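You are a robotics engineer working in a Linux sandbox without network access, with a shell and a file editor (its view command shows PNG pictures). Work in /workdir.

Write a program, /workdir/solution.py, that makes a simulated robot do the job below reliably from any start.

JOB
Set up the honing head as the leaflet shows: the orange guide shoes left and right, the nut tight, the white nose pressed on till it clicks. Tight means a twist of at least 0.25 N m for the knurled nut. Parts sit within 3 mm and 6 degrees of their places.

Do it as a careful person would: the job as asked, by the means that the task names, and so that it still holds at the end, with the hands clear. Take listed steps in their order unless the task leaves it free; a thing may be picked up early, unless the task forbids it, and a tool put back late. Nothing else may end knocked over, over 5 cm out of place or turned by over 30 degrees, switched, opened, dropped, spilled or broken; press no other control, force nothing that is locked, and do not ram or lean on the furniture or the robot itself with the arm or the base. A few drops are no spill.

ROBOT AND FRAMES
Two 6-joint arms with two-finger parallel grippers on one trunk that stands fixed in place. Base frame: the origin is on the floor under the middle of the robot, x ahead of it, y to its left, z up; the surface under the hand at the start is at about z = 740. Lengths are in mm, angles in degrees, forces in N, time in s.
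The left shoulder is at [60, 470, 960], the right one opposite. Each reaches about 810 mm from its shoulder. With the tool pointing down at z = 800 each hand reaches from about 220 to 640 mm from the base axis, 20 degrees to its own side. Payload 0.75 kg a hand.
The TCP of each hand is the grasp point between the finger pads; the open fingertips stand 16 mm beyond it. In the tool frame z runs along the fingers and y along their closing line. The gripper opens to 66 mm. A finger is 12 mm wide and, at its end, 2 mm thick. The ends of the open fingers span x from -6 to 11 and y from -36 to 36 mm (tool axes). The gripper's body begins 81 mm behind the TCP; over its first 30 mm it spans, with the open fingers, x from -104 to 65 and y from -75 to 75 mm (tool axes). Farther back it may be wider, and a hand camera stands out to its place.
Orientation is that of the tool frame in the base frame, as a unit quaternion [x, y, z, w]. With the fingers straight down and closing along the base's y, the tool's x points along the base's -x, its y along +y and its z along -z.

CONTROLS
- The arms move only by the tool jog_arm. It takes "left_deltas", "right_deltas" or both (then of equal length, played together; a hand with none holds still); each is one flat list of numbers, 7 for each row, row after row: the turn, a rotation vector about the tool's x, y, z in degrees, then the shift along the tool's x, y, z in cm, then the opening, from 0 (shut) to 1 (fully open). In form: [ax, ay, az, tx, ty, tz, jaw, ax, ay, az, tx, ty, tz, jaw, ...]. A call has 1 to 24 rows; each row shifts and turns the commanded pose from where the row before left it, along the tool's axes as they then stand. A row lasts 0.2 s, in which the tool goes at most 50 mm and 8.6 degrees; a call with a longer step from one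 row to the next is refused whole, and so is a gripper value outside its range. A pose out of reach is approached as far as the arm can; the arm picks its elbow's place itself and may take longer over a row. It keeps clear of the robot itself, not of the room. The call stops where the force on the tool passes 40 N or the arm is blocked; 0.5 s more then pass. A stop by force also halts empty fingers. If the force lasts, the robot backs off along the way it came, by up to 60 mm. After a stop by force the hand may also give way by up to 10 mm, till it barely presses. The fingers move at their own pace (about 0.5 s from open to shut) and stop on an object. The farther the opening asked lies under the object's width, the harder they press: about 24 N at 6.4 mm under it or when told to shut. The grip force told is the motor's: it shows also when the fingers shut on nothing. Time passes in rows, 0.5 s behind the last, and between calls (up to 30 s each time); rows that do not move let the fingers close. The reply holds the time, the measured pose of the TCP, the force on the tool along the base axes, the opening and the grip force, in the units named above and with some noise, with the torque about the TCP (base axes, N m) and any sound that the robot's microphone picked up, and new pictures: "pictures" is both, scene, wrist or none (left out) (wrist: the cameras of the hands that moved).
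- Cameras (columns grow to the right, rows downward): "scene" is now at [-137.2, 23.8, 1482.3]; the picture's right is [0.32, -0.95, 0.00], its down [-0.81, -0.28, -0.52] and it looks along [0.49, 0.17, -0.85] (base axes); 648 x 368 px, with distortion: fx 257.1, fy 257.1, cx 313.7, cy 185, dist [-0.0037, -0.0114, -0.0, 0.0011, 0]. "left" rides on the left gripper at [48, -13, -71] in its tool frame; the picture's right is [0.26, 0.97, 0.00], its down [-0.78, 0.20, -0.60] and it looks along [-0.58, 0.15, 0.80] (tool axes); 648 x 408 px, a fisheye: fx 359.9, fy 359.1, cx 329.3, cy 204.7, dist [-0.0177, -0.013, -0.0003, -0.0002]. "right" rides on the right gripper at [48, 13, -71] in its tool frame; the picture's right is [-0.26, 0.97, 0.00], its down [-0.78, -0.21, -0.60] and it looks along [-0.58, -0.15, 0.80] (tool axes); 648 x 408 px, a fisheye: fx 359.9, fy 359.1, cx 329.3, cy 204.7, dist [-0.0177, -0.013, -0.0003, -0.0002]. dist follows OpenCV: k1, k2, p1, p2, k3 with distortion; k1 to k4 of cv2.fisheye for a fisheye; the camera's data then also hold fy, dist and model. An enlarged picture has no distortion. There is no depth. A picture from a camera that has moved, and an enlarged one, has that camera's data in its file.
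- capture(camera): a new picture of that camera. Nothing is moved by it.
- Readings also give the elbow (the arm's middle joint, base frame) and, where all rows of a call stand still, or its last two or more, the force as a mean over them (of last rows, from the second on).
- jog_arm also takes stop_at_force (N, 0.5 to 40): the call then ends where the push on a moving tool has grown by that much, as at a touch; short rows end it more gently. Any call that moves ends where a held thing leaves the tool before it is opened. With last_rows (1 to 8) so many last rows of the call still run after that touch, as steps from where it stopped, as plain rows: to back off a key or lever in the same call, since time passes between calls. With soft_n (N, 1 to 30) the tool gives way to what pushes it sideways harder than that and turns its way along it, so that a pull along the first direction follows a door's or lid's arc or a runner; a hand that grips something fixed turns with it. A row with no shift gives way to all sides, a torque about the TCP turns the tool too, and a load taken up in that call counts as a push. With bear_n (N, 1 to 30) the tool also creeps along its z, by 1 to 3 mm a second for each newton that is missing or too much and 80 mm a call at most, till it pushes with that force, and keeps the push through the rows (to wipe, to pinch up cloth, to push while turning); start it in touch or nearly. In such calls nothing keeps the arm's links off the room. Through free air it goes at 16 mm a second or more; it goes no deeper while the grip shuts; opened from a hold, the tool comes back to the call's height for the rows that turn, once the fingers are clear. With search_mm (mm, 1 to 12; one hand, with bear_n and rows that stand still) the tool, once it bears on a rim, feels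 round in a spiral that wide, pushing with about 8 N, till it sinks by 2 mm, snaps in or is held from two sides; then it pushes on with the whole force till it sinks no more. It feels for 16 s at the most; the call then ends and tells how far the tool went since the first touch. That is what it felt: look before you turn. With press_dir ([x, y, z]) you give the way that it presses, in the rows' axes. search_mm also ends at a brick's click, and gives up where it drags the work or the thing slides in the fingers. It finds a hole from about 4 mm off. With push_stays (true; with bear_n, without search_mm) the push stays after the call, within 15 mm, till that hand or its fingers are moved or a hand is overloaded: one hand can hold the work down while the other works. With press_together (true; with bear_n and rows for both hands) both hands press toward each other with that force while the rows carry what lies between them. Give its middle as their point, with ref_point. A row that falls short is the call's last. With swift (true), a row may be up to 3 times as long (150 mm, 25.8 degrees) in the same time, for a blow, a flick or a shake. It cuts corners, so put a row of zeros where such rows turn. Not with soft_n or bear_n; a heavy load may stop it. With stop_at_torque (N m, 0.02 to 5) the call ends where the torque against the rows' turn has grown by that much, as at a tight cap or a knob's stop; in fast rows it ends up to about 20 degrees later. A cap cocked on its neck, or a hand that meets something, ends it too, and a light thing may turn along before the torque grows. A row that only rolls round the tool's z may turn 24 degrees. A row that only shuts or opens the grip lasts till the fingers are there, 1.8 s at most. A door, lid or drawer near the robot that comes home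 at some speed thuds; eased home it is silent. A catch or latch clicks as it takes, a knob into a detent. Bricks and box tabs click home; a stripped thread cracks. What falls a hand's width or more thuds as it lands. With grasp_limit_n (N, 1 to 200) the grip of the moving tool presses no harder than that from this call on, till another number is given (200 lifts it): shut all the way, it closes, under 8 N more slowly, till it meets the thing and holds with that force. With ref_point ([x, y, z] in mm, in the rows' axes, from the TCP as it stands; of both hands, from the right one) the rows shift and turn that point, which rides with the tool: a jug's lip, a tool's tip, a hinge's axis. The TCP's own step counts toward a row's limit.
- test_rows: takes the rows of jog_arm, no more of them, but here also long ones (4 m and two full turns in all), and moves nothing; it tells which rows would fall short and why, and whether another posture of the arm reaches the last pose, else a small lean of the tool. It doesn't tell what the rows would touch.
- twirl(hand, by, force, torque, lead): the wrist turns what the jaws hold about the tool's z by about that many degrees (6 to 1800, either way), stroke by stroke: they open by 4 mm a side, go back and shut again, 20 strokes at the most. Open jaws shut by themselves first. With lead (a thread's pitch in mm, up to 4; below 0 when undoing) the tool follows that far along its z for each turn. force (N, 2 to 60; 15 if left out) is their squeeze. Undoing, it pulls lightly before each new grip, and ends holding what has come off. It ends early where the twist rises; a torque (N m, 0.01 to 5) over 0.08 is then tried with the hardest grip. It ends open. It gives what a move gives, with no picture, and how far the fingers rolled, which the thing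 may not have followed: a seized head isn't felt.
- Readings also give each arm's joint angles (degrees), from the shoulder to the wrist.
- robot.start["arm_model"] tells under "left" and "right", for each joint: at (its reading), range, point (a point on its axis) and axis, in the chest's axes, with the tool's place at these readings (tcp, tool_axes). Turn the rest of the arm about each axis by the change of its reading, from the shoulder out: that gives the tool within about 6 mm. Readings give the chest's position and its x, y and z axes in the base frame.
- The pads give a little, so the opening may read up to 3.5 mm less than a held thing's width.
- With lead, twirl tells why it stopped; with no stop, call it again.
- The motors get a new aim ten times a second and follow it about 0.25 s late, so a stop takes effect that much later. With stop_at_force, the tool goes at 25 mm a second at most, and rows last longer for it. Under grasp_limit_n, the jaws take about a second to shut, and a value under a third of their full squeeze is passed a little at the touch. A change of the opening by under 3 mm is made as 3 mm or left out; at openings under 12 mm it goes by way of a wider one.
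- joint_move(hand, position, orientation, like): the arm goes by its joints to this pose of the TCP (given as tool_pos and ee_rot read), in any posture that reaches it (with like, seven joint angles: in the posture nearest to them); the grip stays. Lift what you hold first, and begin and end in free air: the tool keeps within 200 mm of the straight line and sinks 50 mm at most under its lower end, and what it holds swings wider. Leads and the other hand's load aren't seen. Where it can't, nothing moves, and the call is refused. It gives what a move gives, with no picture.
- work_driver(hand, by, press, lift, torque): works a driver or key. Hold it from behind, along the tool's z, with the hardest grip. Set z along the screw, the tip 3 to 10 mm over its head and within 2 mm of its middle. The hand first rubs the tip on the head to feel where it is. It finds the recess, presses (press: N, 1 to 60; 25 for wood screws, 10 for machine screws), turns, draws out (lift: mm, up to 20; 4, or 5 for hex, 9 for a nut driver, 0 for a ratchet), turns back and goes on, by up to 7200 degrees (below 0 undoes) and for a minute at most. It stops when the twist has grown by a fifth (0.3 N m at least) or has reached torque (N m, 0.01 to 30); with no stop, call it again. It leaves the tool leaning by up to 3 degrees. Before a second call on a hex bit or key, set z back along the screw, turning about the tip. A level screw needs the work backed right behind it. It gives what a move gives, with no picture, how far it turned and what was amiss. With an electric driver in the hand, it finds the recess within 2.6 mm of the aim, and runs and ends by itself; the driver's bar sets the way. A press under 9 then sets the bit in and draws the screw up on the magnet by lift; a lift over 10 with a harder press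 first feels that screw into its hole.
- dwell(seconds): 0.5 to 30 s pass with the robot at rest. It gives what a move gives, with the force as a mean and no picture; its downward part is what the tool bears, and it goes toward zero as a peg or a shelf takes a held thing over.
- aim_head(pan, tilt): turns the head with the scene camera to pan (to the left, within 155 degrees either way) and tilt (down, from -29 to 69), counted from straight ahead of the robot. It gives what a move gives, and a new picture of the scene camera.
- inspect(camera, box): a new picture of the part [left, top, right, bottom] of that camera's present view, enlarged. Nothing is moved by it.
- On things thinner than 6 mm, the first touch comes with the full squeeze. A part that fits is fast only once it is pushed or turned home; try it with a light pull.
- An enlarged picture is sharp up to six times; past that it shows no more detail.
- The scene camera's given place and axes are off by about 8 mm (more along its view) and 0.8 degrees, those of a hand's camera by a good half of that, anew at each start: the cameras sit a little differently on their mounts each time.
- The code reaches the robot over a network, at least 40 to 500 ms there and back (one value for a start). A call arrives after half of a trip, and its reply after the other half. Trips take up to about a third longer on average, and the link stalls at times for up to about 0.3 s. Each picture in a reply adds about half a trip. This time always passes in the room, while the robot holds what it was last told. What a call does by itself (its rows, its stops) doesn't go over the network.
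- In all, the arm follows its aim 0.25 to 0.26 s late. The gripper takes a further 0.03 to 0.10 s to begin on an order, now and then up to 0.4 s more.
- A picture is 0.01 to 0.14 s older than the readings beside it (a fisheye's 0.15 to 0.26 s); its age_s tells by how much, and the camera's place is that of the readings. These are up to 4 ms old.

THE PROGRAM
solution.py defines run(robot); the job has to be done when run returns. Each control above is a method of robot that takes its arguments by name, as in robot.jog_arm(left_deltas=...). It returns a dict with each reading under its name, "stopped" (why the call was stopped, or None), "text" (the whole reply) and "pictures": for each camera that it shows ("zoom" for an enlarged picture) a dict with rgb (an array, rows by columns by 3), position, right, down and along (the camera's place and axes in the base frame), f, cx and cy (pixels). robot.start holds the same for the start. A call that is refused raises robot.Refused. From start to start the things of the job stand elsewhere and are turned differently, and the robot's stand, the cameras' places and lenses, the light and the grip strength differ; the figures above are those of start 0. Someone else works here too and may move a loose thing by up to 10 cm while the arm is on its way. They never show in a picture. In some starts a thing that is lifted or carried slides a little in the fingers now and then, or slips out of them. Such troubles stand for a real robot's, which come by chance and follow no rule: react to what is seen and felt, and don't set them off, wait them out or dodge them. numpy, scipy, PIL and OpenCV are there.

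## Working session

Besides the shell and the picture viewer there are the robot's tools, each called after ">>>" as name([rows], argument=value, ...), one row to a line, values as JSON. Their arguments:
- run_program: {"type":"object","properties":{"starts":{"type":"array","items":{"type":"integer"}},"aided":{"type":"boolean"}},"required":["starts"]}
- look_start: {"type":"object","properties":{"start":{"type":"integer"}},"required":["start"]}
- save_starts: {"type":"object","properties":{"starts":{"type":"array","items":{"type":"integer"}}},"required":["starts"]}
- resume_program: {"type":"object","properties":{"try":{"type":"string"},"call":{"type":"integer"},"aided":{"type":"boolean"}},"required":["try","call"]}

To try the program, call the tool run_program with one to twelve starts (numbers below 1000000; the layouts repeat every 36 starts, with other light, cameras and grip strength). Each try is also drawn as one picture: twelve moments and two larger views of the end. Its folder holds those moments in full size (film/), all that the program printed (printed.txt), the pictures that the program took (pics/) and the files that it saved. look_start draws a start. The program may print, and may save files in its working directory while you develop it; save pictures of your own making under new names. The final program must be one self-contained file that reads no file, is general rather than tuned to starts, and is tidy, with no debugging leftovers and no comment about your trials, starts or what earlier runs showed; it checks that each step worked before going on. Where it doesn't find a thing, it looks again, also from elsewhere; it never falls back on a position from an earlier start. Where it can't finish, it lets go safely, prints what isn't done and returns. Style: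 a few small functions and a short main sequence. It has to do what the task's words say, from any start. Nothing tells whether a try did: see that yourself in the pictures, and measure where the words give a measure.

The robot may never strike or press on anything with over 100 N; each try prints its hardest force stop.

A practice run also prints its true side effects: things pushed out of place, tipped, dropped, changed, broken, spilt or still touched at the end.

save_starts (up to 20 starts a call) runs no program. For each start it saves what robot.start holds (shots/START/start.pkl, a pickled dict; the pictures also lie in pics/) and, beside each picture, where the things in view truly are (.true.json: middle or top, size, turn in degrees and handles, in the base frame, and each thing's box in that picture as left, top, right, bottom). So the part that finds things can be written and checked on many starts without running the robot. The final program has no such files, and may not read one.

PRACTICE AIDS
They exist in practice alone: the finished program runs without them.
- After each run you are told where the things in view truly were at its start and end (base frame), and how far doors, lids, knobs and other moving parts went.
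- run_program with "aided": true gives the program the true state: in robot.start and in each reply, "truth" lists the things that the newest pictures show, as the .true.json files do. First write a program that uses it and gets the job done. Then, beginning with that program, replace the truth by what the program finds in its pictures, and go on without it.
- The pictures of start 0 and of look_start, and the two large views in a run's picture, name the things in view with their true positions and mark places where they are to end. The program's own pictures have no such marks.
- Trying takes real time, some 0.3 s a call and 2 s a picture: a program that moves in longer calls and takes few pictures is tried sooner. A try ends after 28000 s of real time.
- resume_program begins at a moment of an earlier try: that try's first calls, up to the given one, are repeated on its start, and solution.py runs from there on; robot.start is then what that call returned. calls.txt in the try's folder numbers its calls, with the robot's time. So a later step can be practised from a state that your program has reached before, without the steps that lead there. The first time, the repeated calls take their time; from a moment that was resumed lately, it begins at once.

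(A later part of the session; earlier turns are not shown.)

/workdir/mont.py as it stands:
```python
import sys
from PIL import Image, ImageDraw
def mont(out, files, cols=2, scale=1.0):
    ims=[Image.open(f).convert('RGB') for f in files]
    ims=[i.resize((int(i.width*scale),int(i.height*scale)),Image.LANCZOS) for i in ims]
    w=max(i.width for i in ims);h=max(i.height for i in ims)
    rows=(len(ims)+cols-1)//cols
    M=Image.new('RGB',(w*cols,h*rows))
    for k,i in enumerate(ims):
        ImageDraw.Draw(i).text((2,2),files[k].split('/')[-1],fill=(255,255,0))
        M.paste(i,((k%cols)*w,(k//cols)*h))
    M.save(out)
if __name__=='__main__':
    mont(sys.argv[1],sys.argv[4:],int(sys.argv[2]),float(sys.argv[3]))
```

```bash
cd /workdir; grep -v '^    [lr] #' runs/020_start3/log.txt | cut -c1-150
```

```text
seat grip guide shoe 90.0 25.0
right grip 90.0 25.0 20
  L1 RACK s=0.87 r=22 d=[ 4.73 -1.96  3.82] w=[ 0.15  0.18 -0.05] 0.2s
  L2 STONE s=0.76 r=8 d=[-0.31 -0.28  0.02] w=[ 0.63  0.02 -0.09] 0.1s
  L3 STONE s=0.77 r=6 d=[-0.16  0.41 -0.92] w=[-0.21  0.07  1.09] 0.2s
  settle r True calls 6 #83 miss [ 1.12 -0.01  1.13] [ 0.2 -0.  -0.1] q [   8.   46.   69.   27.   65. -100.]
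  lower r True calls 3 #86 miss [-0.84 -0.65 -0.14] [ 0.1  0.3 -0.5] push 2.58
  L4 STONE s=0.77 r=4 d=[0.35 0.17 0.13] w=[-0.6   0.11  0.45] 0.1s
  settle r True calls 4 #91 miss [ 0.37 -0.42 -0.54] [-0.5  0.   0.2] q [   8.   47.   69.   27.   65. -101.]
gripped guide shoe 18.0 32.4 [-0.37  0.43 49.54]
  L5 STONE s=0.79 r=6 d=[-0.51 -0.89  0.34] w=[ 0.48  0.5  -0.08] 0.2s
held [ 0.17  1.3  49.21] [-0.03 -0.52 -0.08] 18.0
meeting (320, -20) -120.00000000000001 20
  L6 STONE s=0.84 r=6 d=[-0.21  0.17 -2.59] w=[0.05 0.8  1.03] 0.2s
  lower r False calls 8 #113 miss [ -0.25   0.21 -13.62] [-0.7  0.8  0.1] push 6.37
down [320.98 -19.58 738.62] 1.0700848132410823
  L7 STONE s=0.82 r=25 d=[-2.42 -9.76  0.69] w=[-0.28 -0.54  0.19] 0.4s
  L8 STONE s=0.76 r=6 d=[ 0.3  -0.8  -0.13] w=[ 0.01 -0.06 -0.92] 0.2s
  settle l True calls 2 #126 miss [ 0.13  0.85 -2.05] [-0.2 -0.   0.1] q [ 67.  38.  84. -24.  41.  51.]
  lower l True calls 4 #130 miss [ 0.04 -0.62  1.55] [ 0.2  0.2 -0.2] push 1.83
  L9 STONE s=0.73 r=4 d=[ 0.24 -0.12  0.06] w=[ 0.19  0.39 -0.48] 0.2s
  settle l True calls 0 #131 miss [ 0.03 -0.54  1.37] [ 0.3  0.5 -0.7] q [ 67.  40.  85. -25.  39.  53.]
gripped guide shoe 18.0 32.5 [-0.45 -0.31 47.63]
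  L10 STONE s=0.79 r=6 d=[-0.    0.32  0.25] w=[-0.22 -0.04  0.25] 0.2s
held [-0.18 -0.15 47.38] [0.44 0.22 0.42] 18.0
  L11 STAND s=0.78 r=22 d=[-3.89  1.48 -4.39] w=[ 0.04 -0.21  0.2 ] 0.3s
CHECKPOINT hover1 call 140 t 
  L12 STAND s=0.84 r=3 d=[-0.26 -0.42  0.56] w=[-0.07  0.08 -0.1 ] 0.2s
  L13 STAND s=0.82 r=16 d=[-0.5   1.58  1.36] w=[-0.29 -0.12  0.16] 0.2s
  L14 STONE s=0.80 r=4 d=[-1.13  0.23  1.55] w=[-0.53  0.35 -2.32] 0.1s
    single [ -3.29   0.25 105.69] [-0.93  0.36 -1.94]
  L15 STONE s=0.78 r=4 d=[ 0.15  0.02 -0.22] w=[-0.03  0.08  0.12] 0.1s
    single [ -1.74   0.46 103.92] [-0.42  0.07  0.5 ]
  L16 STONE s=0.70 r=4 d=[-1.41 -0.39  1.62] w=[ 0.19 -0.07 -2.08] 0.3s
    joint  [ -3.21   0.22 105.76] [-0.21 -0.07 -1.7 ]
  L17 STAND s=0.82 r=3 d=[-0.15  0.03  0.05] w=[-0.01 -0.03 -0.07] 0.2s
  L18 STAND s=0.80 r=4 d=[ 0.09  0.07 -0.65] w=[ 0.04 -0.    0.07] 0.2s
  L19 STONE s=0.84 r=4 d=[ 0.59  0.84 -0.43] w=[-0.19  0.2   0.95] 0.1s
    single [ 3.53 -1.84 72.37] [-0.65 -0.44  0.78]
  L20 STONE s=0.80 r=4 d=[ 1.44  0.46 -1.73] w=[-0.21  0.06  1.73] 0.1s
    single [ 4.5  -2.24 71.07] [-0.67 -0.58  1.57]
  L21 STONE s=0.76 r=4 d=[ 0.26  0.15 -0.84] w=[-0.02 -0.2   1.27] 0.3s
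    joint  [ 3.51 -2.39 71.95] [-0.48 -0.84  1.1 ]
  lower l True calls 5 #150 miss [ 1.49 -0.16  3.8 ] [-0.3 -0.  -0.8] push 0.69
  settle l False calls 8 #158 miss [0.56 0.06 0.88] [-0.1  0.1 -1.3] q [ 45.  51.  40. -19.  74.  49.]
  lower l True calls 4 #162 miss [0.6  0.14 1.76] [-0.1  0.1 -0.9] push 0.58
depth 91.4
  lower l True calls 2 #164 miss [ 0.84 -0.03  1.03] [ 0.2  0.5 -1.1] push 0.95
CHECKPOINT done1 call 171 t 
seat grip guide shoe -90.00000000000001 40.0
right grip 90.0 25.0 20
  L22 RACK s=0.93 r=21 d=[ 3.05 -1.08  3.72] w=[-0.2  -0.09 -0.03] 0.2s
  L23 STONE s=0.81 r=8 d=[ 0.02  0.25 -0.9 ] w=[0.22 0.29 0.58] 0.1s
  L24 STONE s=0.77 r=6 d=[ 0.32 -0.26 -0.05] w=[0.38 0.08 0.56] 0.1s
  settle r True calls 3 #182 miss [ 0.45 -0.5  -0.05] [-0.1 -0.5 -0.4] q [ 12.  48.  65.  27.  66. -95.]
  lower r True calls 3 #185 miss [-0.62 -0.16 -0.23] [ 0.1 -0.3 -0.2] push 2.22
  L25 STONE s=0.73 r=4 d=[ 0.68  0.62 -0.33] w=[ 0.43 -0.23 -0.37] 0.1s
  settle r True calls 3 #189 miss [-0.63  0.35 -0.06] [ 0.6 -0.5 -0.7] q [ 12.  49.  65.  27.  65. -96.]
gripped guide shoe 18.0 33.3 [ 0.62 -0.35 49.07]
  L26 STONE s=0.80 r=6 d=[ 0.48 -1.2   1.25] w=[-0.59  1.21  1.65] 0.2s
held [ 0.23  0.86 47.8 ] [ 0.05 -0.69 -0.97] 18.0
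meeting (320, -20) 59.99999999999999 19.99780157998714
  L27 STONE s=0.85 r=6 d=[-0.13  0.1  -0.15] w=[0.06 0.02 0.1 ] 0.1s
  lower r False calls 10 #213 miss [ -0.16  -0.54 -12.97] [-0.7 -0.1  0.1] push 7.43
down [320.05 -18.86 737.97] 0.727711062768946
  L28 STONE s=0.74 r=25 d=[-6.1   3.51  0.85] w=[-0.24 -0.96 -1.1 ] 0.3s
  L29 STONE s=0.72 r=6 d=[-0.62 -0.35  0.43] w=[-0.33 -0.76  0.84] 0.2s
  settle l True calls 2 #226 miss [-0.02  1.16 -1.36] [ 0.1 -0.1 -0.2] q [ 71.  34. 101. -68.  30.  97.]
  lower l True calls 5 #231 miss [-0.43  0.74 -0.68] [ 0.5 -0.1 -0.6] push 0.16
  L30 STONE s=0.83 r=4 d=[ 1.18 -0.56 -0.45] w=[ 0.32  0.6  -0.86] 0.2s
  settle l True calls 0 #232 miss [ 0.42  0.46 -1.35] [ 0.7  0.4 -1.4] q [ 71.  35. 101. -71.  30. 101.]
gripped guide shoe 18.0 33.3 [-0.6   0.09 50.36]
  L31 STONE s=0.84 r=6 d=[-0.21 -0.82  0.04] w=[ 0.53  0.15 -0.08] 0.1s
held [ 0.21  0.33 50.31] [-1.14  0.77  1.47] 18.0
  L32 STAND s=0.78 r=21 d=[-3.49  2.51 -4.21] w=[0.21 0.03 0.16] 0.3s
CHECKPOINT hover2 call 240 t 
  L33 STAND s=0.80 r=3 d=[ 0.57 -0.58  0.03] w=[-0.11 -0.08 -0.09] 0.2s
  L34 STAND s=0.79 r=8 d=[ 0.41 -0.29  0.78] w=[0.17 0.48 0.15] 0.1s
  L35 STONE s=0.80 r=4 d=[ 1.62  2.34 -0.23] w=[-0.34  1.24 -1.45] 0.1s
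    single [16.68 -1.24 82.55] [0.21 1.84 0.45]
  L36 STONE s=0.82 r=4 d=[ 0.41  0.03 -0.26] w=[-0.09  0.2  -0.08] 0.1s
    single [16.39 -3.35 82.5 ] [0.43 0.8  1.83]
  L37 STONE s=0.72 r=4 d=[-0.19 -0.17  0.03] w=[-0.01  0.39 -1.14] 0.3s
    joint  [15.62 -3.47 82.8 ] [0.52 0.98 0.77]
  L38 STAND s=0.81 r=3 d=[ 0.37 -0.72  0.3 ] w=[ 0.02 -0.03  0.05] 0.2s
  L39 STAND s=0.82 r=3 d=[ 0.37  0.15 -0.11] w=[-0.02  0.03  0.04] 0.2s
  L40 STONE s=0.80 r=4 d=[ 2.7   3.33 -3.  ] w=[-0.98 -1.81  2.99] 0.1s
    single [ 9.44  7.17 76.06] [-2.18 -2.68  4.28]
  L41 STONE s=0.87 r=4 d=[ 0.4  -0.03 -0.17] w=[-1.99 -2.48  1.56] 0.1s
    single [ 7.68  2.88 78.97] [-3.21 -3.31  2.85]
  L42 STONE s=0.76 r=4 d=[ 0.34 -0.04 -0.  ] w=[-2.03 -1.76  1.91] 0.3s
    joint  [ 7.01  2.84 79.11] [-3.24 -2.6   3.21]
  lower l False calls 6 #251 miss [ -6.15  -3.95 -13.42] [ 4.7  3.7 -4.2] push 5.84
  settle l False calls 0 #251 miss [ -6.15  -3.95 -13.62] [ 4.7  3.7 -4.2] q [ 51.  50.  44. -38.  63.  68.]
  lower l False calls 0 #251 miss [ -6.15  -3.95 -20.42] [ 4.7  3.7 -4.2] push 5.84
  L43 STAND s=0.79 r=3 d=[-0.24 -0.08  0.21] w=[ 0.11  0.01 -0.  ] 0.2s
  L44 STAND s=0.81 r=3 d=[-0.1   0.32 -0.25] w=[ 0.02 -0.08 -0.01] 0.2s
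  L45 STONE s=0.82 r=4 d=[ 2.45  3.77 -2.2 ] w=[-0.24  0.7   0.98] 0.1s
    single [11.76  3.01 73.73] [-4.88 -3.03  5.08]
  L46 STONE s=0.87 r=4 d=[ 0.02  0.04 -0.19] w=[ 0.14 -0.74 -0.23] 0.1s
    single [10.5  -0.46 75.81] [-4.59 -4.44  3.79]
  L47 STONE s=0.76 r=4 d=[-0.15  0.01  0.03] w=[ 0.09 -0.19  0.14] 0.3s
    joint  [ 9.88 -0.51 75.99] [-4.61 -3.9   4.19]
  L48 STAND s=0.79 r=3 d=[ 0.4  -0.02 -0.3 ] w=[0.03 0.02 0.09] 0.3s
  L49 STAND s=0.81 r=3 d=[ 0.1   0.06 -0.11] w=[ 0.01 -0.02 -0.  ] 0.2s
  L50 STONE s=0.77 r=4 d=[ 1.39  2.08 -0.55] w=[-0.14  0.64 -2.3 ] 0.1s
    single [ 7.23  2.59 68.43] [-0.46  0.09 -1.65]
  L51 STONE s=0.88 r=4 d=[ 0.14  0.02 -0.2 ] w=[ 0.05 -0.5  -0.32] 0.1s
    single [ 7.01  0.71 68.8 ] [-0.27 -1.06  0.32]
  L52 STONE s=0.75 r=4 d=[-0.26 -0.07  0.06] w=[ 0.12 -0.34 -0.33] 0.3s
    joint  [ 6.47  0.68 69.05] [-0.2  -0.89  0.32]
  lower l False calls 1 #257 miss [-4.42 -1.51 -2.48] [ 0.1  0.8 -0.2] push 7.58
  settle l False calls 0 #257 miss [-4.42 -1.51 -2.68] [ 0.1  0.8 -0.2] q [ 51.  54.  38. -34.  67.  59.]
  lower l False calls 0 #257 miss [-4.42 -1.51 -9.48] [ 0.1  0.8 -0.2] push 7.58
  L53 STAND s=0.80 r=3 d=[ 0.11 -0.07  0.12] w=[0.02 0.02 0.09] 0.2s
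  L54 STAND s=0.81 r=3 d=[-0.08  0.04  0.04] w=[-0.05 -0.    0.03] 0.2s
  L55 STONE s=0.77 r=4 d=[ 1.51  1.89 -0.67] w=[-0.24  0.91 -2.08] 0.1s
    single [ 5.94  3.02 63.71] [-0.31  0.16 -1.96]
  L56 STONE s=0.87 r=4 d=[ 0.34  0.08 -0.25] w=[-0.04 -0.27 -0.05] 0.1s
    single [ 5.83  1.4  64.15] [-0.09 -1.03  0.08]
  L57 STONE s=0.75 r=4 d=[ 0.05  0.02 -0.04] w=[-0.    0.16  0.13] 0.3s
    joint  [ 5.17  1.37 64.35] [-0.05 -0.6   0.26]
  L58 STAND s=0.79 r=3 d=[-0.02  0.1   0.04] w=[ 0.02 -0.    0.03] 0.2s
  L59 STAND s=0.80 r=3 d=[-0.5   0.17  0.07] w=[-0.02 -0.34  0.06] 0.2s
  L60 STONE s=0.77 r=4 d=[ 1.04  1.81 -0.67] w=[-0.41  0.05 -2.23] 0.1s
    single [ 4.32  4.23 63.21] [-0.23  0.06 -1.96]
  L61 STONE s=0.88 r=4 d=[ 0.31  0.02 -0.22] w=[-0.37 -0.74 -0.26] 0.1s
    single [ 4.31  2.48 63.66] [-0.19 -0.73  0.  ]
  L62 STONE s=0.75 r=4 d=[-0.48 -0.13  0.17] w=[-0.21 -0.84 -0.19] 0.3s
    joint  [ 3.6   2.46 64.06] [-0.04 -0.82  0.08]
  lower l False calls 4 #266 miss [-1.39 -2.9  -0.9 ] [ 0.5  0.8 -0.6] push 6.44
  settle l False calls 0 #266 miss [-1.39 -2.9  -1.1 ] [ 0.5  0.8 -0.6] q [ 51.  53.  40. -34.  67.  60.]
  lower l False calls 0 #266 miss [-1.39 -2.9  -7.9 ] [ 0.5  0.8 -0.6] push 6.44
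  L63 STAND s=0.78 r=3 d=[ 0.06 -0.09  0.16] w=[-0.04  0.01 -0.  ] 0.2s
  L64 STAND s=0.80 r=3 d=[0.02 0.22 0.09] w=[ 0.01 -0.11  0.03] 0.2s
  L65 STONE s=0.77 r=4 d=[ 1.14  1.61 -1.23] w=[ 0.89 -0.06 -2.01] 0.1s
    single [ 3.46  4.65 61.7 ] [ 0.41 -0.76 -1.45]
  L66 STONE s=0.87 r=4 d=[ 0.75  0.16 -0.38] w=[-0.17  0.01 -0.1 ] 0.1s
    single [ 3.03  2.29 62.56] [-0.64 -0.69  0.46]
  L67 STONE s=0.75 r=4 d=[-0.21 -0.09  0.02] w=[-0.01 -0.08 -1.03] 0.3s
    joint  [ 2.12  2.18 62.96] [-0.48 -0.77 -0.46]
  L68 STAND s=0.78 r=3 d=[0.1  0.01 0.07] w=[ 0.07 -0.   -0.01] 0.2s
  L69 STAND s=0.81 r=3 d=[ 0.09 -0.13  0.27] w=[ 0.   -0.04 -0.02] 0.2s
  L70 STONE s=0.77 r=4 d=[ 1.3   1.83 -1.25] w=[ 0.52  0.1  -1.13] 0.1s
    single [ 2.72  4.76 61.36] [ 0.94  0.27 -1.1 ]
  L71 STONE s=0.87 r=4 d=[ 0.94  0.25 -0.39] w=[-0.14 -0.    0.82] 0.1s
    single [ 2.46  2.57 62.22] [0.28 0.18 0.85]
  L72 STONE s=0.74 r=4 d=[-0.21 -0.04  0.13] w=[ 0.05 -0.33  0.12] 0.3s
    joint  [ 1.58  2.46 62.73] [ 0.47 -0.15  0.16]
  lower l True calls 0 #271 miss [-1.45 -2.05 -0.74] [-0.5  0.2 -0.2] push 0.27
  settle l False calls 8 #279 miss [-1.19 -1.71  0.9 ] [-0.4  0.3 -1.4] q [ 51.  56.  34. -34.  72.  59.]
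  lower l False calls 0 #279 miss [-1.19 -1.71 -5.9 ] [-0.4  0.3 -1.4] push 7.25
  L73 STAND s=0.78 r=3 d=[-0.04 -0.2  -0.03] w=[-0.01  0.05  0.03] 0.3s
  L74 STAND s=0.81 r=3 d=[-0.09  0.14 -0.3 ] w=[0.04 0.   0.01] 0.2s
  L75 STONE s=0.76 r=4 d=[ 1.5   1.79 -0.88] w=[ 0.15  0.71 -1.32] 0.1s
    single [ 2.76  3.9  60.29] [ 0.62  0.41 -0.09]
  L76 STONE s=0.88 r=4 d=[ 1.05  0.32 -0.49] w=[-0.16  0.25  0.77] 0.1s
    single [ 2.72  2.14 60.67] [ 0.31 -0.04  2.  ]
  L77 STONE s=0.76 r=4 d=[ 0.23  0.17 -0.11] w=[-0.05  0.1   1.23] 0.3s
    joint  [ 2.03  2.08 61.05] [ 0.42 -0.18  2.46]
  L78 STAND s=0.77 r=3 d=[ 0.02  0.05 -0.08] w=[ 0.06 -0.05  0.02] 0.3s
  L79 STAND s=0.81 r=3 d=[ 0.05 -0.23 -0.1 ] w=[-0.06  0.01 -0.01] 0.2s
  L80 STONE s=0.79 r=4 d=[ 1.23  1.66 -1.66] w=[ 1.17 -0.05 -2.33] 0.1s
    single [ 2.25  5.04 59.61] [ 1.85 -0.05 -2.2 ]
  L81 STONE s=0.86 r=4 d=[ 0.85  0.14 -0.41] w=[-0.1   0.19 -0.38] 0.1s
    single [ 1.65  2.39 60.85] [ 0.58  0.2  -0.25]
  L82 STONE s=0.74 r=4 d=[-0.17 -0.15  0.07] w=[ 0.12  0.19 -1.62] 0.3s
    joint  [ 0.62  2.3  61.33] [ 0.8  0.2 -1.5]
  lower l True calls 0 #284 miss [-0.81 -1.58  0.66] [-0.8 -0.2  1.5] push -0.31
  settle l False calls 8 #292 miss [-1.21 -0.08  2.83] [0.3 0.5 0.4] q [ 51.  55.  38. -34.  68.  60.]
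  lower l False calls 0 #292 miss [-1.21 -0.08 -3.97] [0.3 0.5 0.4] push 3.24
  L83 STAND s=0.78 r=3 d=[-0.04  0.02 -0.28] w=[-0.06 -0.03  0.08] 0.2s
  L84 STAND s=0.82 r=3 d=[-0.12 -0.63 -0.08] w=[ 0.02 -0.01 -0.01] 0.2s
  L85 STONE s=0.77 r=4 d=[ 1.45  0.91 -0.29] w=[ 1.16 -0.24 -0.44] 0.1s
    single [ 3.65  2.41 58.63] [ 0.89 -0.7  -0.88]
  L86 STONE s=0.87 r=4 d=[ 0.96  0.29 -0.44] w=[-0.08  0.01  1.22] 0.1s
    single [ 2.97  0.69 58.49] [-0.35 -0.45  0.79]
  L87 STONE s=0.78 r=4 d=[ 0.99  0.32 -0.46] w=[-0.12  0.36  1.64] 0.3s
    joint  [ 2.71  0.68 58.48] [-0.39 -0.11  1.21]
  L88 STAND s=0.77 r=3 d=[-0.14  0.01  0.28] w=[ 0.04  0.06 -0.03] 0.2s
  L89 STAND s=0.81 r=3 d=[ 0.06  0.32 -0.02] w=[-0.02  0.01 -0.04] 0.2s
  L90 STONE s=0.78 r=4 d=[ 0.57  1.82 -1.15] w=[ 0.74 -0.16 -2.3 ] 0.1s
    single [ 1.77  4.95 59.57] [ 1.4   0.15 -2.26]
  L91 STONE s=0.87 r=4 d=[ 0.17  0.02 -0.05] w=[ 0.03 -0.16 -0.36] 0.1s
    single [ 1.36  2.54 60.66] [ 0.69  0.16 -0.31]
  L92 STONE s=0.73 r=4 d=[-1.04 -0.29  0.49] w=[ 0.28 -0.26 -1.76] 0.3s
    joint  [ 0.24  2.44 61.2 ] [ 0.94  0.06 -1.71]
  lower l True calls 0 #297 miss [-0.3  -1.6   0.79] [-0.9 -0.1  1.7] push -3.23
  settle l False calls 8 #305 miss [-0.17 -0.32 -0.76] [-0.6  0.5  1.3] q [ 51.  54.  38. -34.  68.  59.]
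  lower l True calls 7 #312 miss [ 0.13 -0.28  1.29] [-0.1  0.6  1. ] push 2.51
depth 88.4
  lower l True calls 7 #319 miss [-0.34 -0.18  0.3 ] [0.7 1.1 1. ] push 5.18
CHECKPOINT done2 call 330 t 
```

View /workdir/runs/020_start3/film.png

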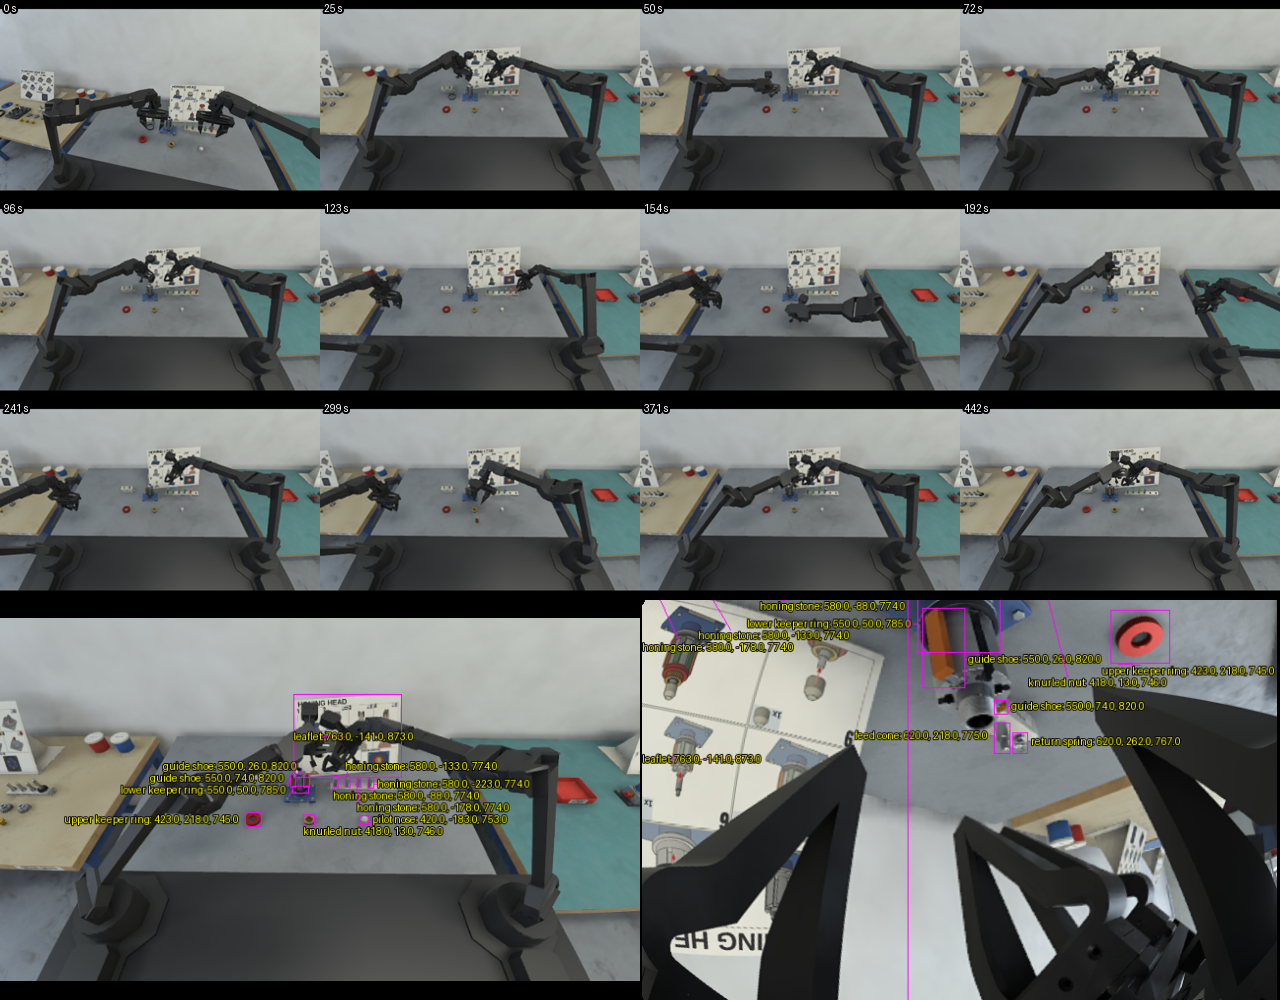

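```bash
cd /workdir; grep -n -A14 'L31 STONE' runs/020_start3/log.txt | cut -c1-170; python3 mont.py v/a.png 3 0.7 runs/020_start3/L016a.jpg runs/020_start3/L016b.jpg runs/020_start3/L021a.jpg runs/020_start3/L021b.jpg runs/020_start3/L042a.jpg runs/020_start3/L042b.jpg
```

```text
214:  L31 STONE s=0.84 r=6 d=[-0.21 -0.82  0.04] w=[ 0.53  0.15 -0.08] 0.1s
215-held [ 0.21  0.33 50.31] [-1.14  0.77  1.47] 18.0
216-    l #236 at [313.  -11.5 944. ] cmd [ -1.4   2.5 106.5] s [-0.5 -1.  -1.   1.   1.  -1. ] F [-0.2, 1.2, -5.8] -5.8 w 18.0 
217-    l #237 at [545.4  -7.5 934.2] cmd [226.2  26.1 -25.5] s [-1.  1. -1.  1.  1. -1.] F [1.0, -2.2, 0.5] -0.16 w 18.0 
218-    r #238 at [ 329.  -443.7  945.3] cmd [ 5.1  0.4 22.8] s [-1. -1. -1. -1.  1.  1.] F [0.2, -1.1, -4.1] -4.1 w 66.0 
219-    r #239 at [512.9 -70.3 952.3] cmd [145.3 394.3  28.7] s [ 1.  1. -1.  1.  1. -1.] F [-8.6, -7.4, -1.5] -0.49 w 66.0 
220-  L32 STAND s=0.78 r=21 d=[-3.49  2.51 -4.21] w=[0.21 0.03 0.16] 0.3s
221-CHECKPOINT hover2 call 240 t 
222-  L33 STAND s=0.80 r=3 d=[ 0.57 -0.58  0.03] w=[-0.11 -0.08 -0.09] 0.2s
223-  L34 STAND s=0.79 r=8 d=[ 0.41 -0.29  0.78] w=[0.17 0.48 0.15] 0.1s
224-  L35 STONE s=0.80 r=4 d=[ 1.62  2.34 -0.23] w=[-0.34  1.24 -1.45] 0.1s
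225-    single [16.68 -1.24 82.55] [0.21 1.84 0.45]
226-  L36 STONE s=0.82 r=4 d=[ 0.41  0.03 -0.26] w=[-0.09  0.2  -0.08] 0.1s
227-    single [16.39 -3.35 82.5 ] [0.43 0.8  1.83]
228-  L37 STONE s=0.72 r=4 d=[-0.19 -0.17  0.03] w=[-0.01  0.39 -1.14] 0.3s
```

View /workdir/v/a.png

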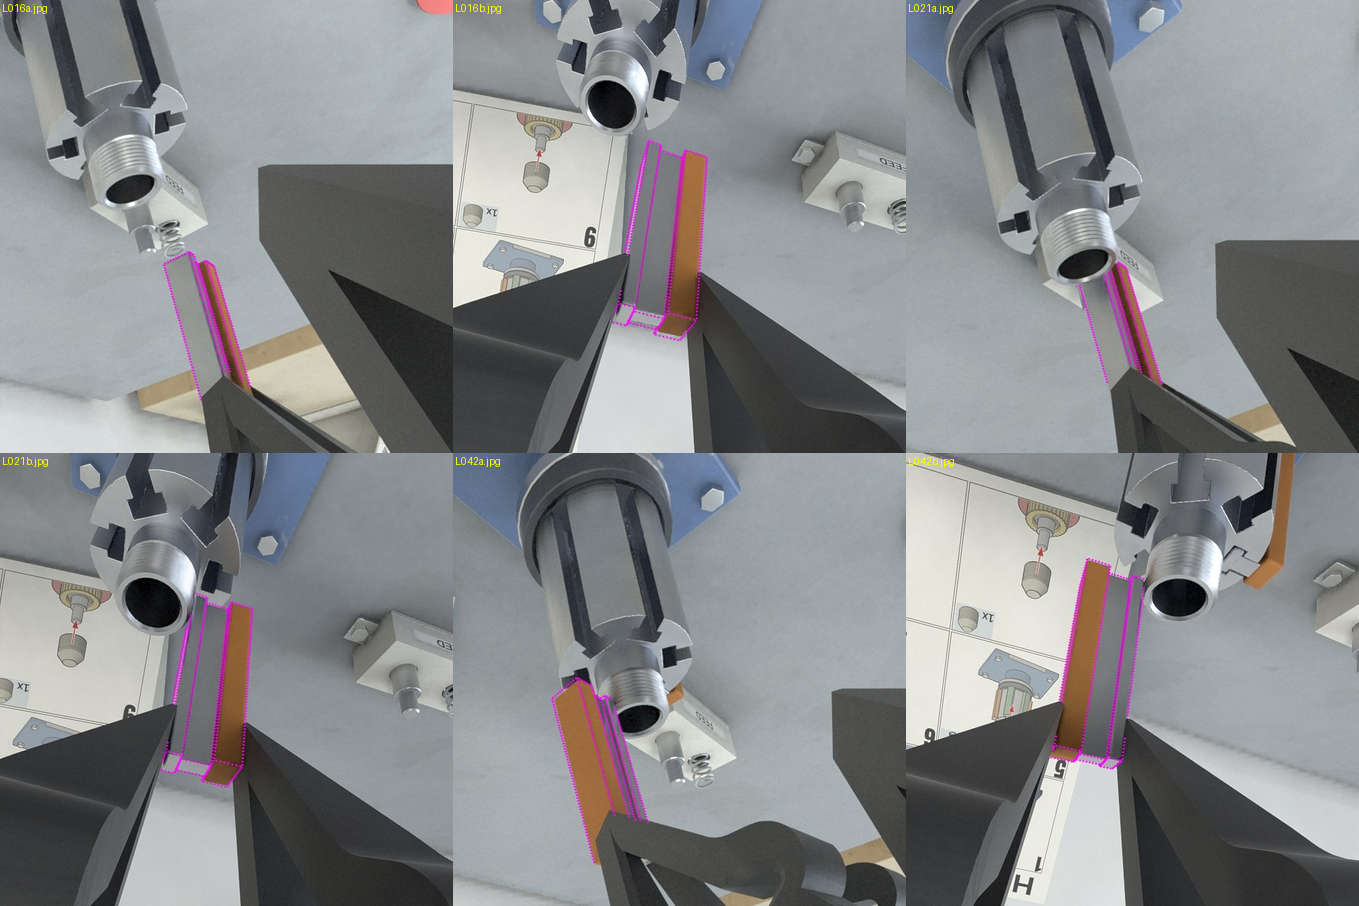

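```bash
cd /workdir; cat dev.py; cat m13.py; ls runs/020_start3/pics | grep png | tr '\n' ' '
```

```text
import json,glob,pickle,sys
from PIL import Image
for f in ('kin.py','vis.py','shapes.py'): exec(open('/workdir/'+f).read())
np.set_printoptions(precision=2,suppress=True,linewidth=200)
def loadpic(p):
    d=json.load(open(p.replace('.png','.json')));d['rgb']=np.array(Image.open(p).convert('RGB'));return Picture(d)
def draw(pic,items,up=1,others=()):
    im=cv2.resize(pic.rgb,None,fx=up,fy=up,interpolation=cv2.INTER_CUBIC)
    for (shape,T),c in zip(items,[(255,0,255),(0,255,255),(255,255,0),(0,255,0)]*5):
        P,_=pic.visible(shape,T,[o for o in list(items)+list(others) if o[1] is not T])
        if len(P):
            for u in (pic.project(apply(T,P))[0]+0.5)*up-0.5: cv2.circle(im,tuple(np.round(u*16).astype(int)),12,c,-1,cv2.LINE_AA,4)
    return im
def sheet(out,ims,cols=3,scale=1):
    ims=[cv2.resize(i,None,fx=scale,fy=scale,interpolation=cv2.INTER_AREA) for i in ims]
    h=max(i.shape[0] for i in ims);w=max(i.shape[1] for i in ims);M=np.zeros((h*((len(ims)+cols-1)//cols),w*cols,3),np.uint8)
    for k,i in enumerate(ims): M[k//cols*h:k//cols*h+i.shape[0],k%cols*w:k%cols*w+i.shape[1]]=i
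    Image.fromarray(M).save(out)
def fitdims(build,dims,free,views,widths=(6,4,3,2,1.5,1,1),info=None,prior=1.0):
    """views: list of [picture,T]; joint fit of poses and dims"""
    dims=dict(dims);info=belief(30,10) if info is None else info
    for width in widths:
      for it in range(2):
        n=len(free)+6*len(views);H=np.zeros((n,n));g=np.zeros(n);H[:len(free),:len(free)]=np.eye(len(free))/prior**2;sc=[]
        for i,(pic,T) in enumerate(views):
            kw=getattr(pic,'kw',{})
            if i==0 or kw: S=build(**{**dims,**kw});Sd=[build(**{**dims,**kw,k:dims[k]+0.004}) for k in free]
            eye=apply(inv(T),pic.T[:3,3]);P,t=S.edges(eye);W=apply(T,P)
            keep=pic.inside(pic.project(W)[0])&~S.hides(eye,P,-0.12)
            for o,at in pic.cover: keep&=~o.hides(apply(inv(at),pic.T[:3,3]),apply(inv(at),W),0.3)
            D=[(s.edges(eye)[0][keep]-P[keep])/0.004@T[:3,:3].T if len(s.edges(eye)[0])==len(P) else 0*P[keep] for s in Sd]
            W=W[keep];px,v=pic.project(W);N=pic.normals(W,t[keep]@T[:3,:3].T);miss,st=pic.steps(px,N,int(2.5*width)+4)
            like=st*np.exp(-.5*(miss/width)**2);sh=like/(like.sum(1,keepdims=True)+.15)
            sl=(np.c_[N,-(N*v[:,:2]).sum(1)/v[:,2]]*pic.f/v[:,2:])@pic.T[:3,:3].T
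            J=np.c_[np.array([(d*sl).sum(1) for d in D]).reshape(len(free),len(W)).T,sl,np.cross(W-T[:3,3],sl)]
            ix=np.r_[np.arange(len(free)),len(free)+6*i+np.arange(6)]
            H[np.ix_(ix,ix)]+=(J.T*sh.sum(1))@J/width**2;g[ix]+=J.T@(sh*miss).sum(1)/width**2
            H[np.ix_(ix[-6:],ix[-6:])]+=info
            sc.append((st*np.exp(-.5*(miss/1.5)**2)).max(1).mean())
        x=np.linalg.solve(H,g)*1.3
        for k,d in zip(free,x): dims[k]+=d
        for i,v in enumerate(views): v[1]=twist(x[len(free)+6*i:][:6],v[1][:3,3])@v[1]
    print({k:round(float(v),2) for k,v in dims.items()},np.array(sc))
    return dims
def fitmulti(build,dims,free,groups,widths=(4,3,2,1.5,1,1,1),prior=1.0,its=2):
    """groups: list of [pictures,T,others]; one pose for each group"""
    dims=dict(dims);info=belief(30,10);nf=len(free)
    for width in widths:
      for it in range(its):
        n=nf+6*len(groups);H=np.zeros((n,n));g=np.zeros(n);H[:nf,:nf]=np.eye(nf)/prior**2;sc=[]
        S=build(**dims);Sd=[build(**{**dims,k:dims[k]+0.002}) for k in free]
        for i,(pics,T,others) in enumerate(groups):
          ix=np.r_[np.arange(nf),nf+6*i+np.arange(6)];H[np.ix_(ix[-6:],ix[-6:])]+=info
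          for pic in pics:
            eye=apply(inv(T),pic.T[:3,3]);P,t=S.edges(eye);W=apply(T,P)
            keep=pic.inside(pic.project(W)[0])&~S.hides(eye,P,-0.12)
            for o,at in [*pic.cover,*others]: keep&=~o.hides(apply(inv(at),pic.T[:3,3]),apply(inv(at),W),0.3)
            D=[(s.edges(eye)[0][keep]-P[keep])/0.002@T[:3,:3].T if len(s.edges(eye)[0])==len(P) else 0*P[keep] for s in Sd]
            W=W[keep];px,v=pic.project(W);N=pic.normals(W,t[keep]@T[:3,:3].T);miss,st=pic.steps(px,N,int(2.5*width)+4)
            like=st*np.exp(-.5*(miss/width)**2);sh=like/(like.sum(1,keepdims=True)+.15)
            sl=(np.c_[N,-(N*v[:,:2]).sum(1)/v[:,2]]*pic.f/v[:,2:])@pic.T[:3,:3].T
            J=np.c_[np.array([(d*sl).sum(1) for d in D]).reshape(nf,len(W)).T,sl,np.cross(W-T[:3,3],sl)]
            H[np.ix_(ix,ix)]+=(J.T*sh.sum(1))@J/width**2;g[ix]+=J.T@(sh*miss).sum(1)/width**2
            sc.append((st*np.exp(-.5*(miss/1.5)**2)).max(1).mean())
        x=np.linalg.solve(H,g)*1.3
        for k,d in zip(free,x): dims[k]+=d
        for i,v in enumerate(groups): v[1]=twist(x[nf+6*i:][:6],v[1][:3,3])@v[1]
    print({k:round(float(v),2) for k,v in dims.items()},np.array(sc))
    return dims
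exec(open('dev.py').read()); exec(open('arm.py').read()); exec(open('cell.py').read()); exec(open('dbg.py').read()); locate=_locate
d=pickle.load(open('runs/013_start3/ck_ring.pkl','rb'))
class R: start=d['start']
arms=[Arm(R,s) for s in ('left','right')]
for a,s in zip(arms,d['arms']): a.__dict__.update(s)
stand=d['cell']['stand']; L,Rr=arms
def load(n,a,width):
    p=loadpic(f'runs/013_start3/pics/{n}_zoom.png'); a.read=p.T@a.wrist; a.joints=a.solve(a.read@a.mount,a.joints)[0]
    p.T=a.hand@inv(a.wrist@a.mount); p.cover=[(fingers_shape(width),a.hand)]; a.width=width; return p
groups=[]
for n in ('102',):
    p=load(n,L,58.3); groups.append([[p],L.hand@L.held,[]])
ring=np.eye(4); ring[:3,3]=[543.8,180.5,740.5]
for n in ('020','031'):
    p=load(n,L,66); T,s=locate([p],BLACK,ring,ring[:3,3],belief(5,2),8); print(n,T[:3,3],s); groups.append([[p],T,[]])
for r,l in (('110','111'),('140','141'),('147','148')):
    pl=load(l,L,58.3); pr=load(r,Rr,66); G=L.hand@L.held; pr.cover+=[(fingers_shape(58.3),L.hand),(PALM,L.hand)]
    print(L.sight(pl,STAND,stand,[(BLACK,G)]),Rr.sight(pr,STAND,stand,[(BLACK,G)]))
    G=L.hand@L.held
    for p in (pl,pr):
        T,s=locate([p],BLACK,G,G[:3,3],belief(2,2),4,[(STAND,stand)]); print(l,T[:3,3]-stand[:3,3],s)
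        if l!='148': groups.append([[p],T,[(STAND,stand)]])
    if l=='148': groups.append([[pl,pr],T,[(STAND,stand)]])
pickle.dump([[[(p.T,p.rgb,p.f,p.centre) for p in g[0]],g[1]] for g in groups],open('v/ringviews.pkl','wb'))
dims=dict(outer=29.75,inner=25,height=10,edge=0.6,chamfer=1,lower_edge=0.3,lower_chamfer=0.3)
dims=dict(outer=29.65,inner=25.1,height=10,edge=0.5,chamfer=1.2,lower_edge=0.5,lower_chamfer=1.2)
d2=fitmulti(lambda outer,inner,height,edge,chamfer: ring_shape(outer,inner,height,edge,chamfer,edge,chamfer),{k:dims[k] for k in list(dims)[:5]},list(dims)[1:5],groups)
dims=fitmulti(ring_shape,dims,list(dims)[1:],groups)
S=ring_shape(**dims)
for g in groups: print(g[1][:3,3]-stand[:3,3],lean(g[1]))
085_zoom.png 091_zoom.png 092_zoom.png 094_zoom.png 107_zoom.png 123_zoom.png 128_zoom.png 148_zoom.png 150_zoom.png 159_zoom.png 162_zoom.png 169_zoom.png 170_zoom.png 171_zoom.png 173_zoom.png 174_zoom.png 203_zoom.png 208_zoom.png 209_zoom.png 211_zoom.png 220_zoom.png 233_zoom.png 237_zoom.png 258_zoom.png 260_zoom.png 270_zoom.png 273_zoom.png 279_zoom.png 280_zoom.png 281_zoom.png 283_zoom.png 284_zoom.png 291_zoom.png 292_zoom.png 295_zoom.png 296_zoom.png 298_zoom.png 299_zoom.png 301_zoom.png 302_zoom.png 307_zoom.png 308_zoom.png 310_zoom.png 311_zoom.png 321_zoom.png 322_zoom.png 324_zoom.png 325_zoom.png 335_zoom.png 336_zoom.png 338_zoom.png 339_zoom.png 374_zoom.png 
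```

```bash
cd /workdir; P=runs/020_start3/pics; python3 mont.py v/a.png 3 0.75 $P/094_zoom.png $P/107_zoom.png $P/123_zoom.png $P/150_zoom.png $P/159_zoom.png $P/374_zoom.png; python3 - <<'EOF'
from PIL import Image
im=Image.open('/workdir/runs/020_start3/pics/302_zoom.png').crop((200,0,560,360)).resize((900,900),Image.BICUBIC)
im2=Image.open('/workdir/runs/020_start3/pics/374_zoom.png').crop((80,200,440,560)).resize((900,900),Image.BICUBIC)
M=Image.new('RGB',(1800,900));M.paste(im,(0,0));M.paste(im2,(900,0));M.save('/workdir/v/b.png')
EOF
```

```text
(no output)
```

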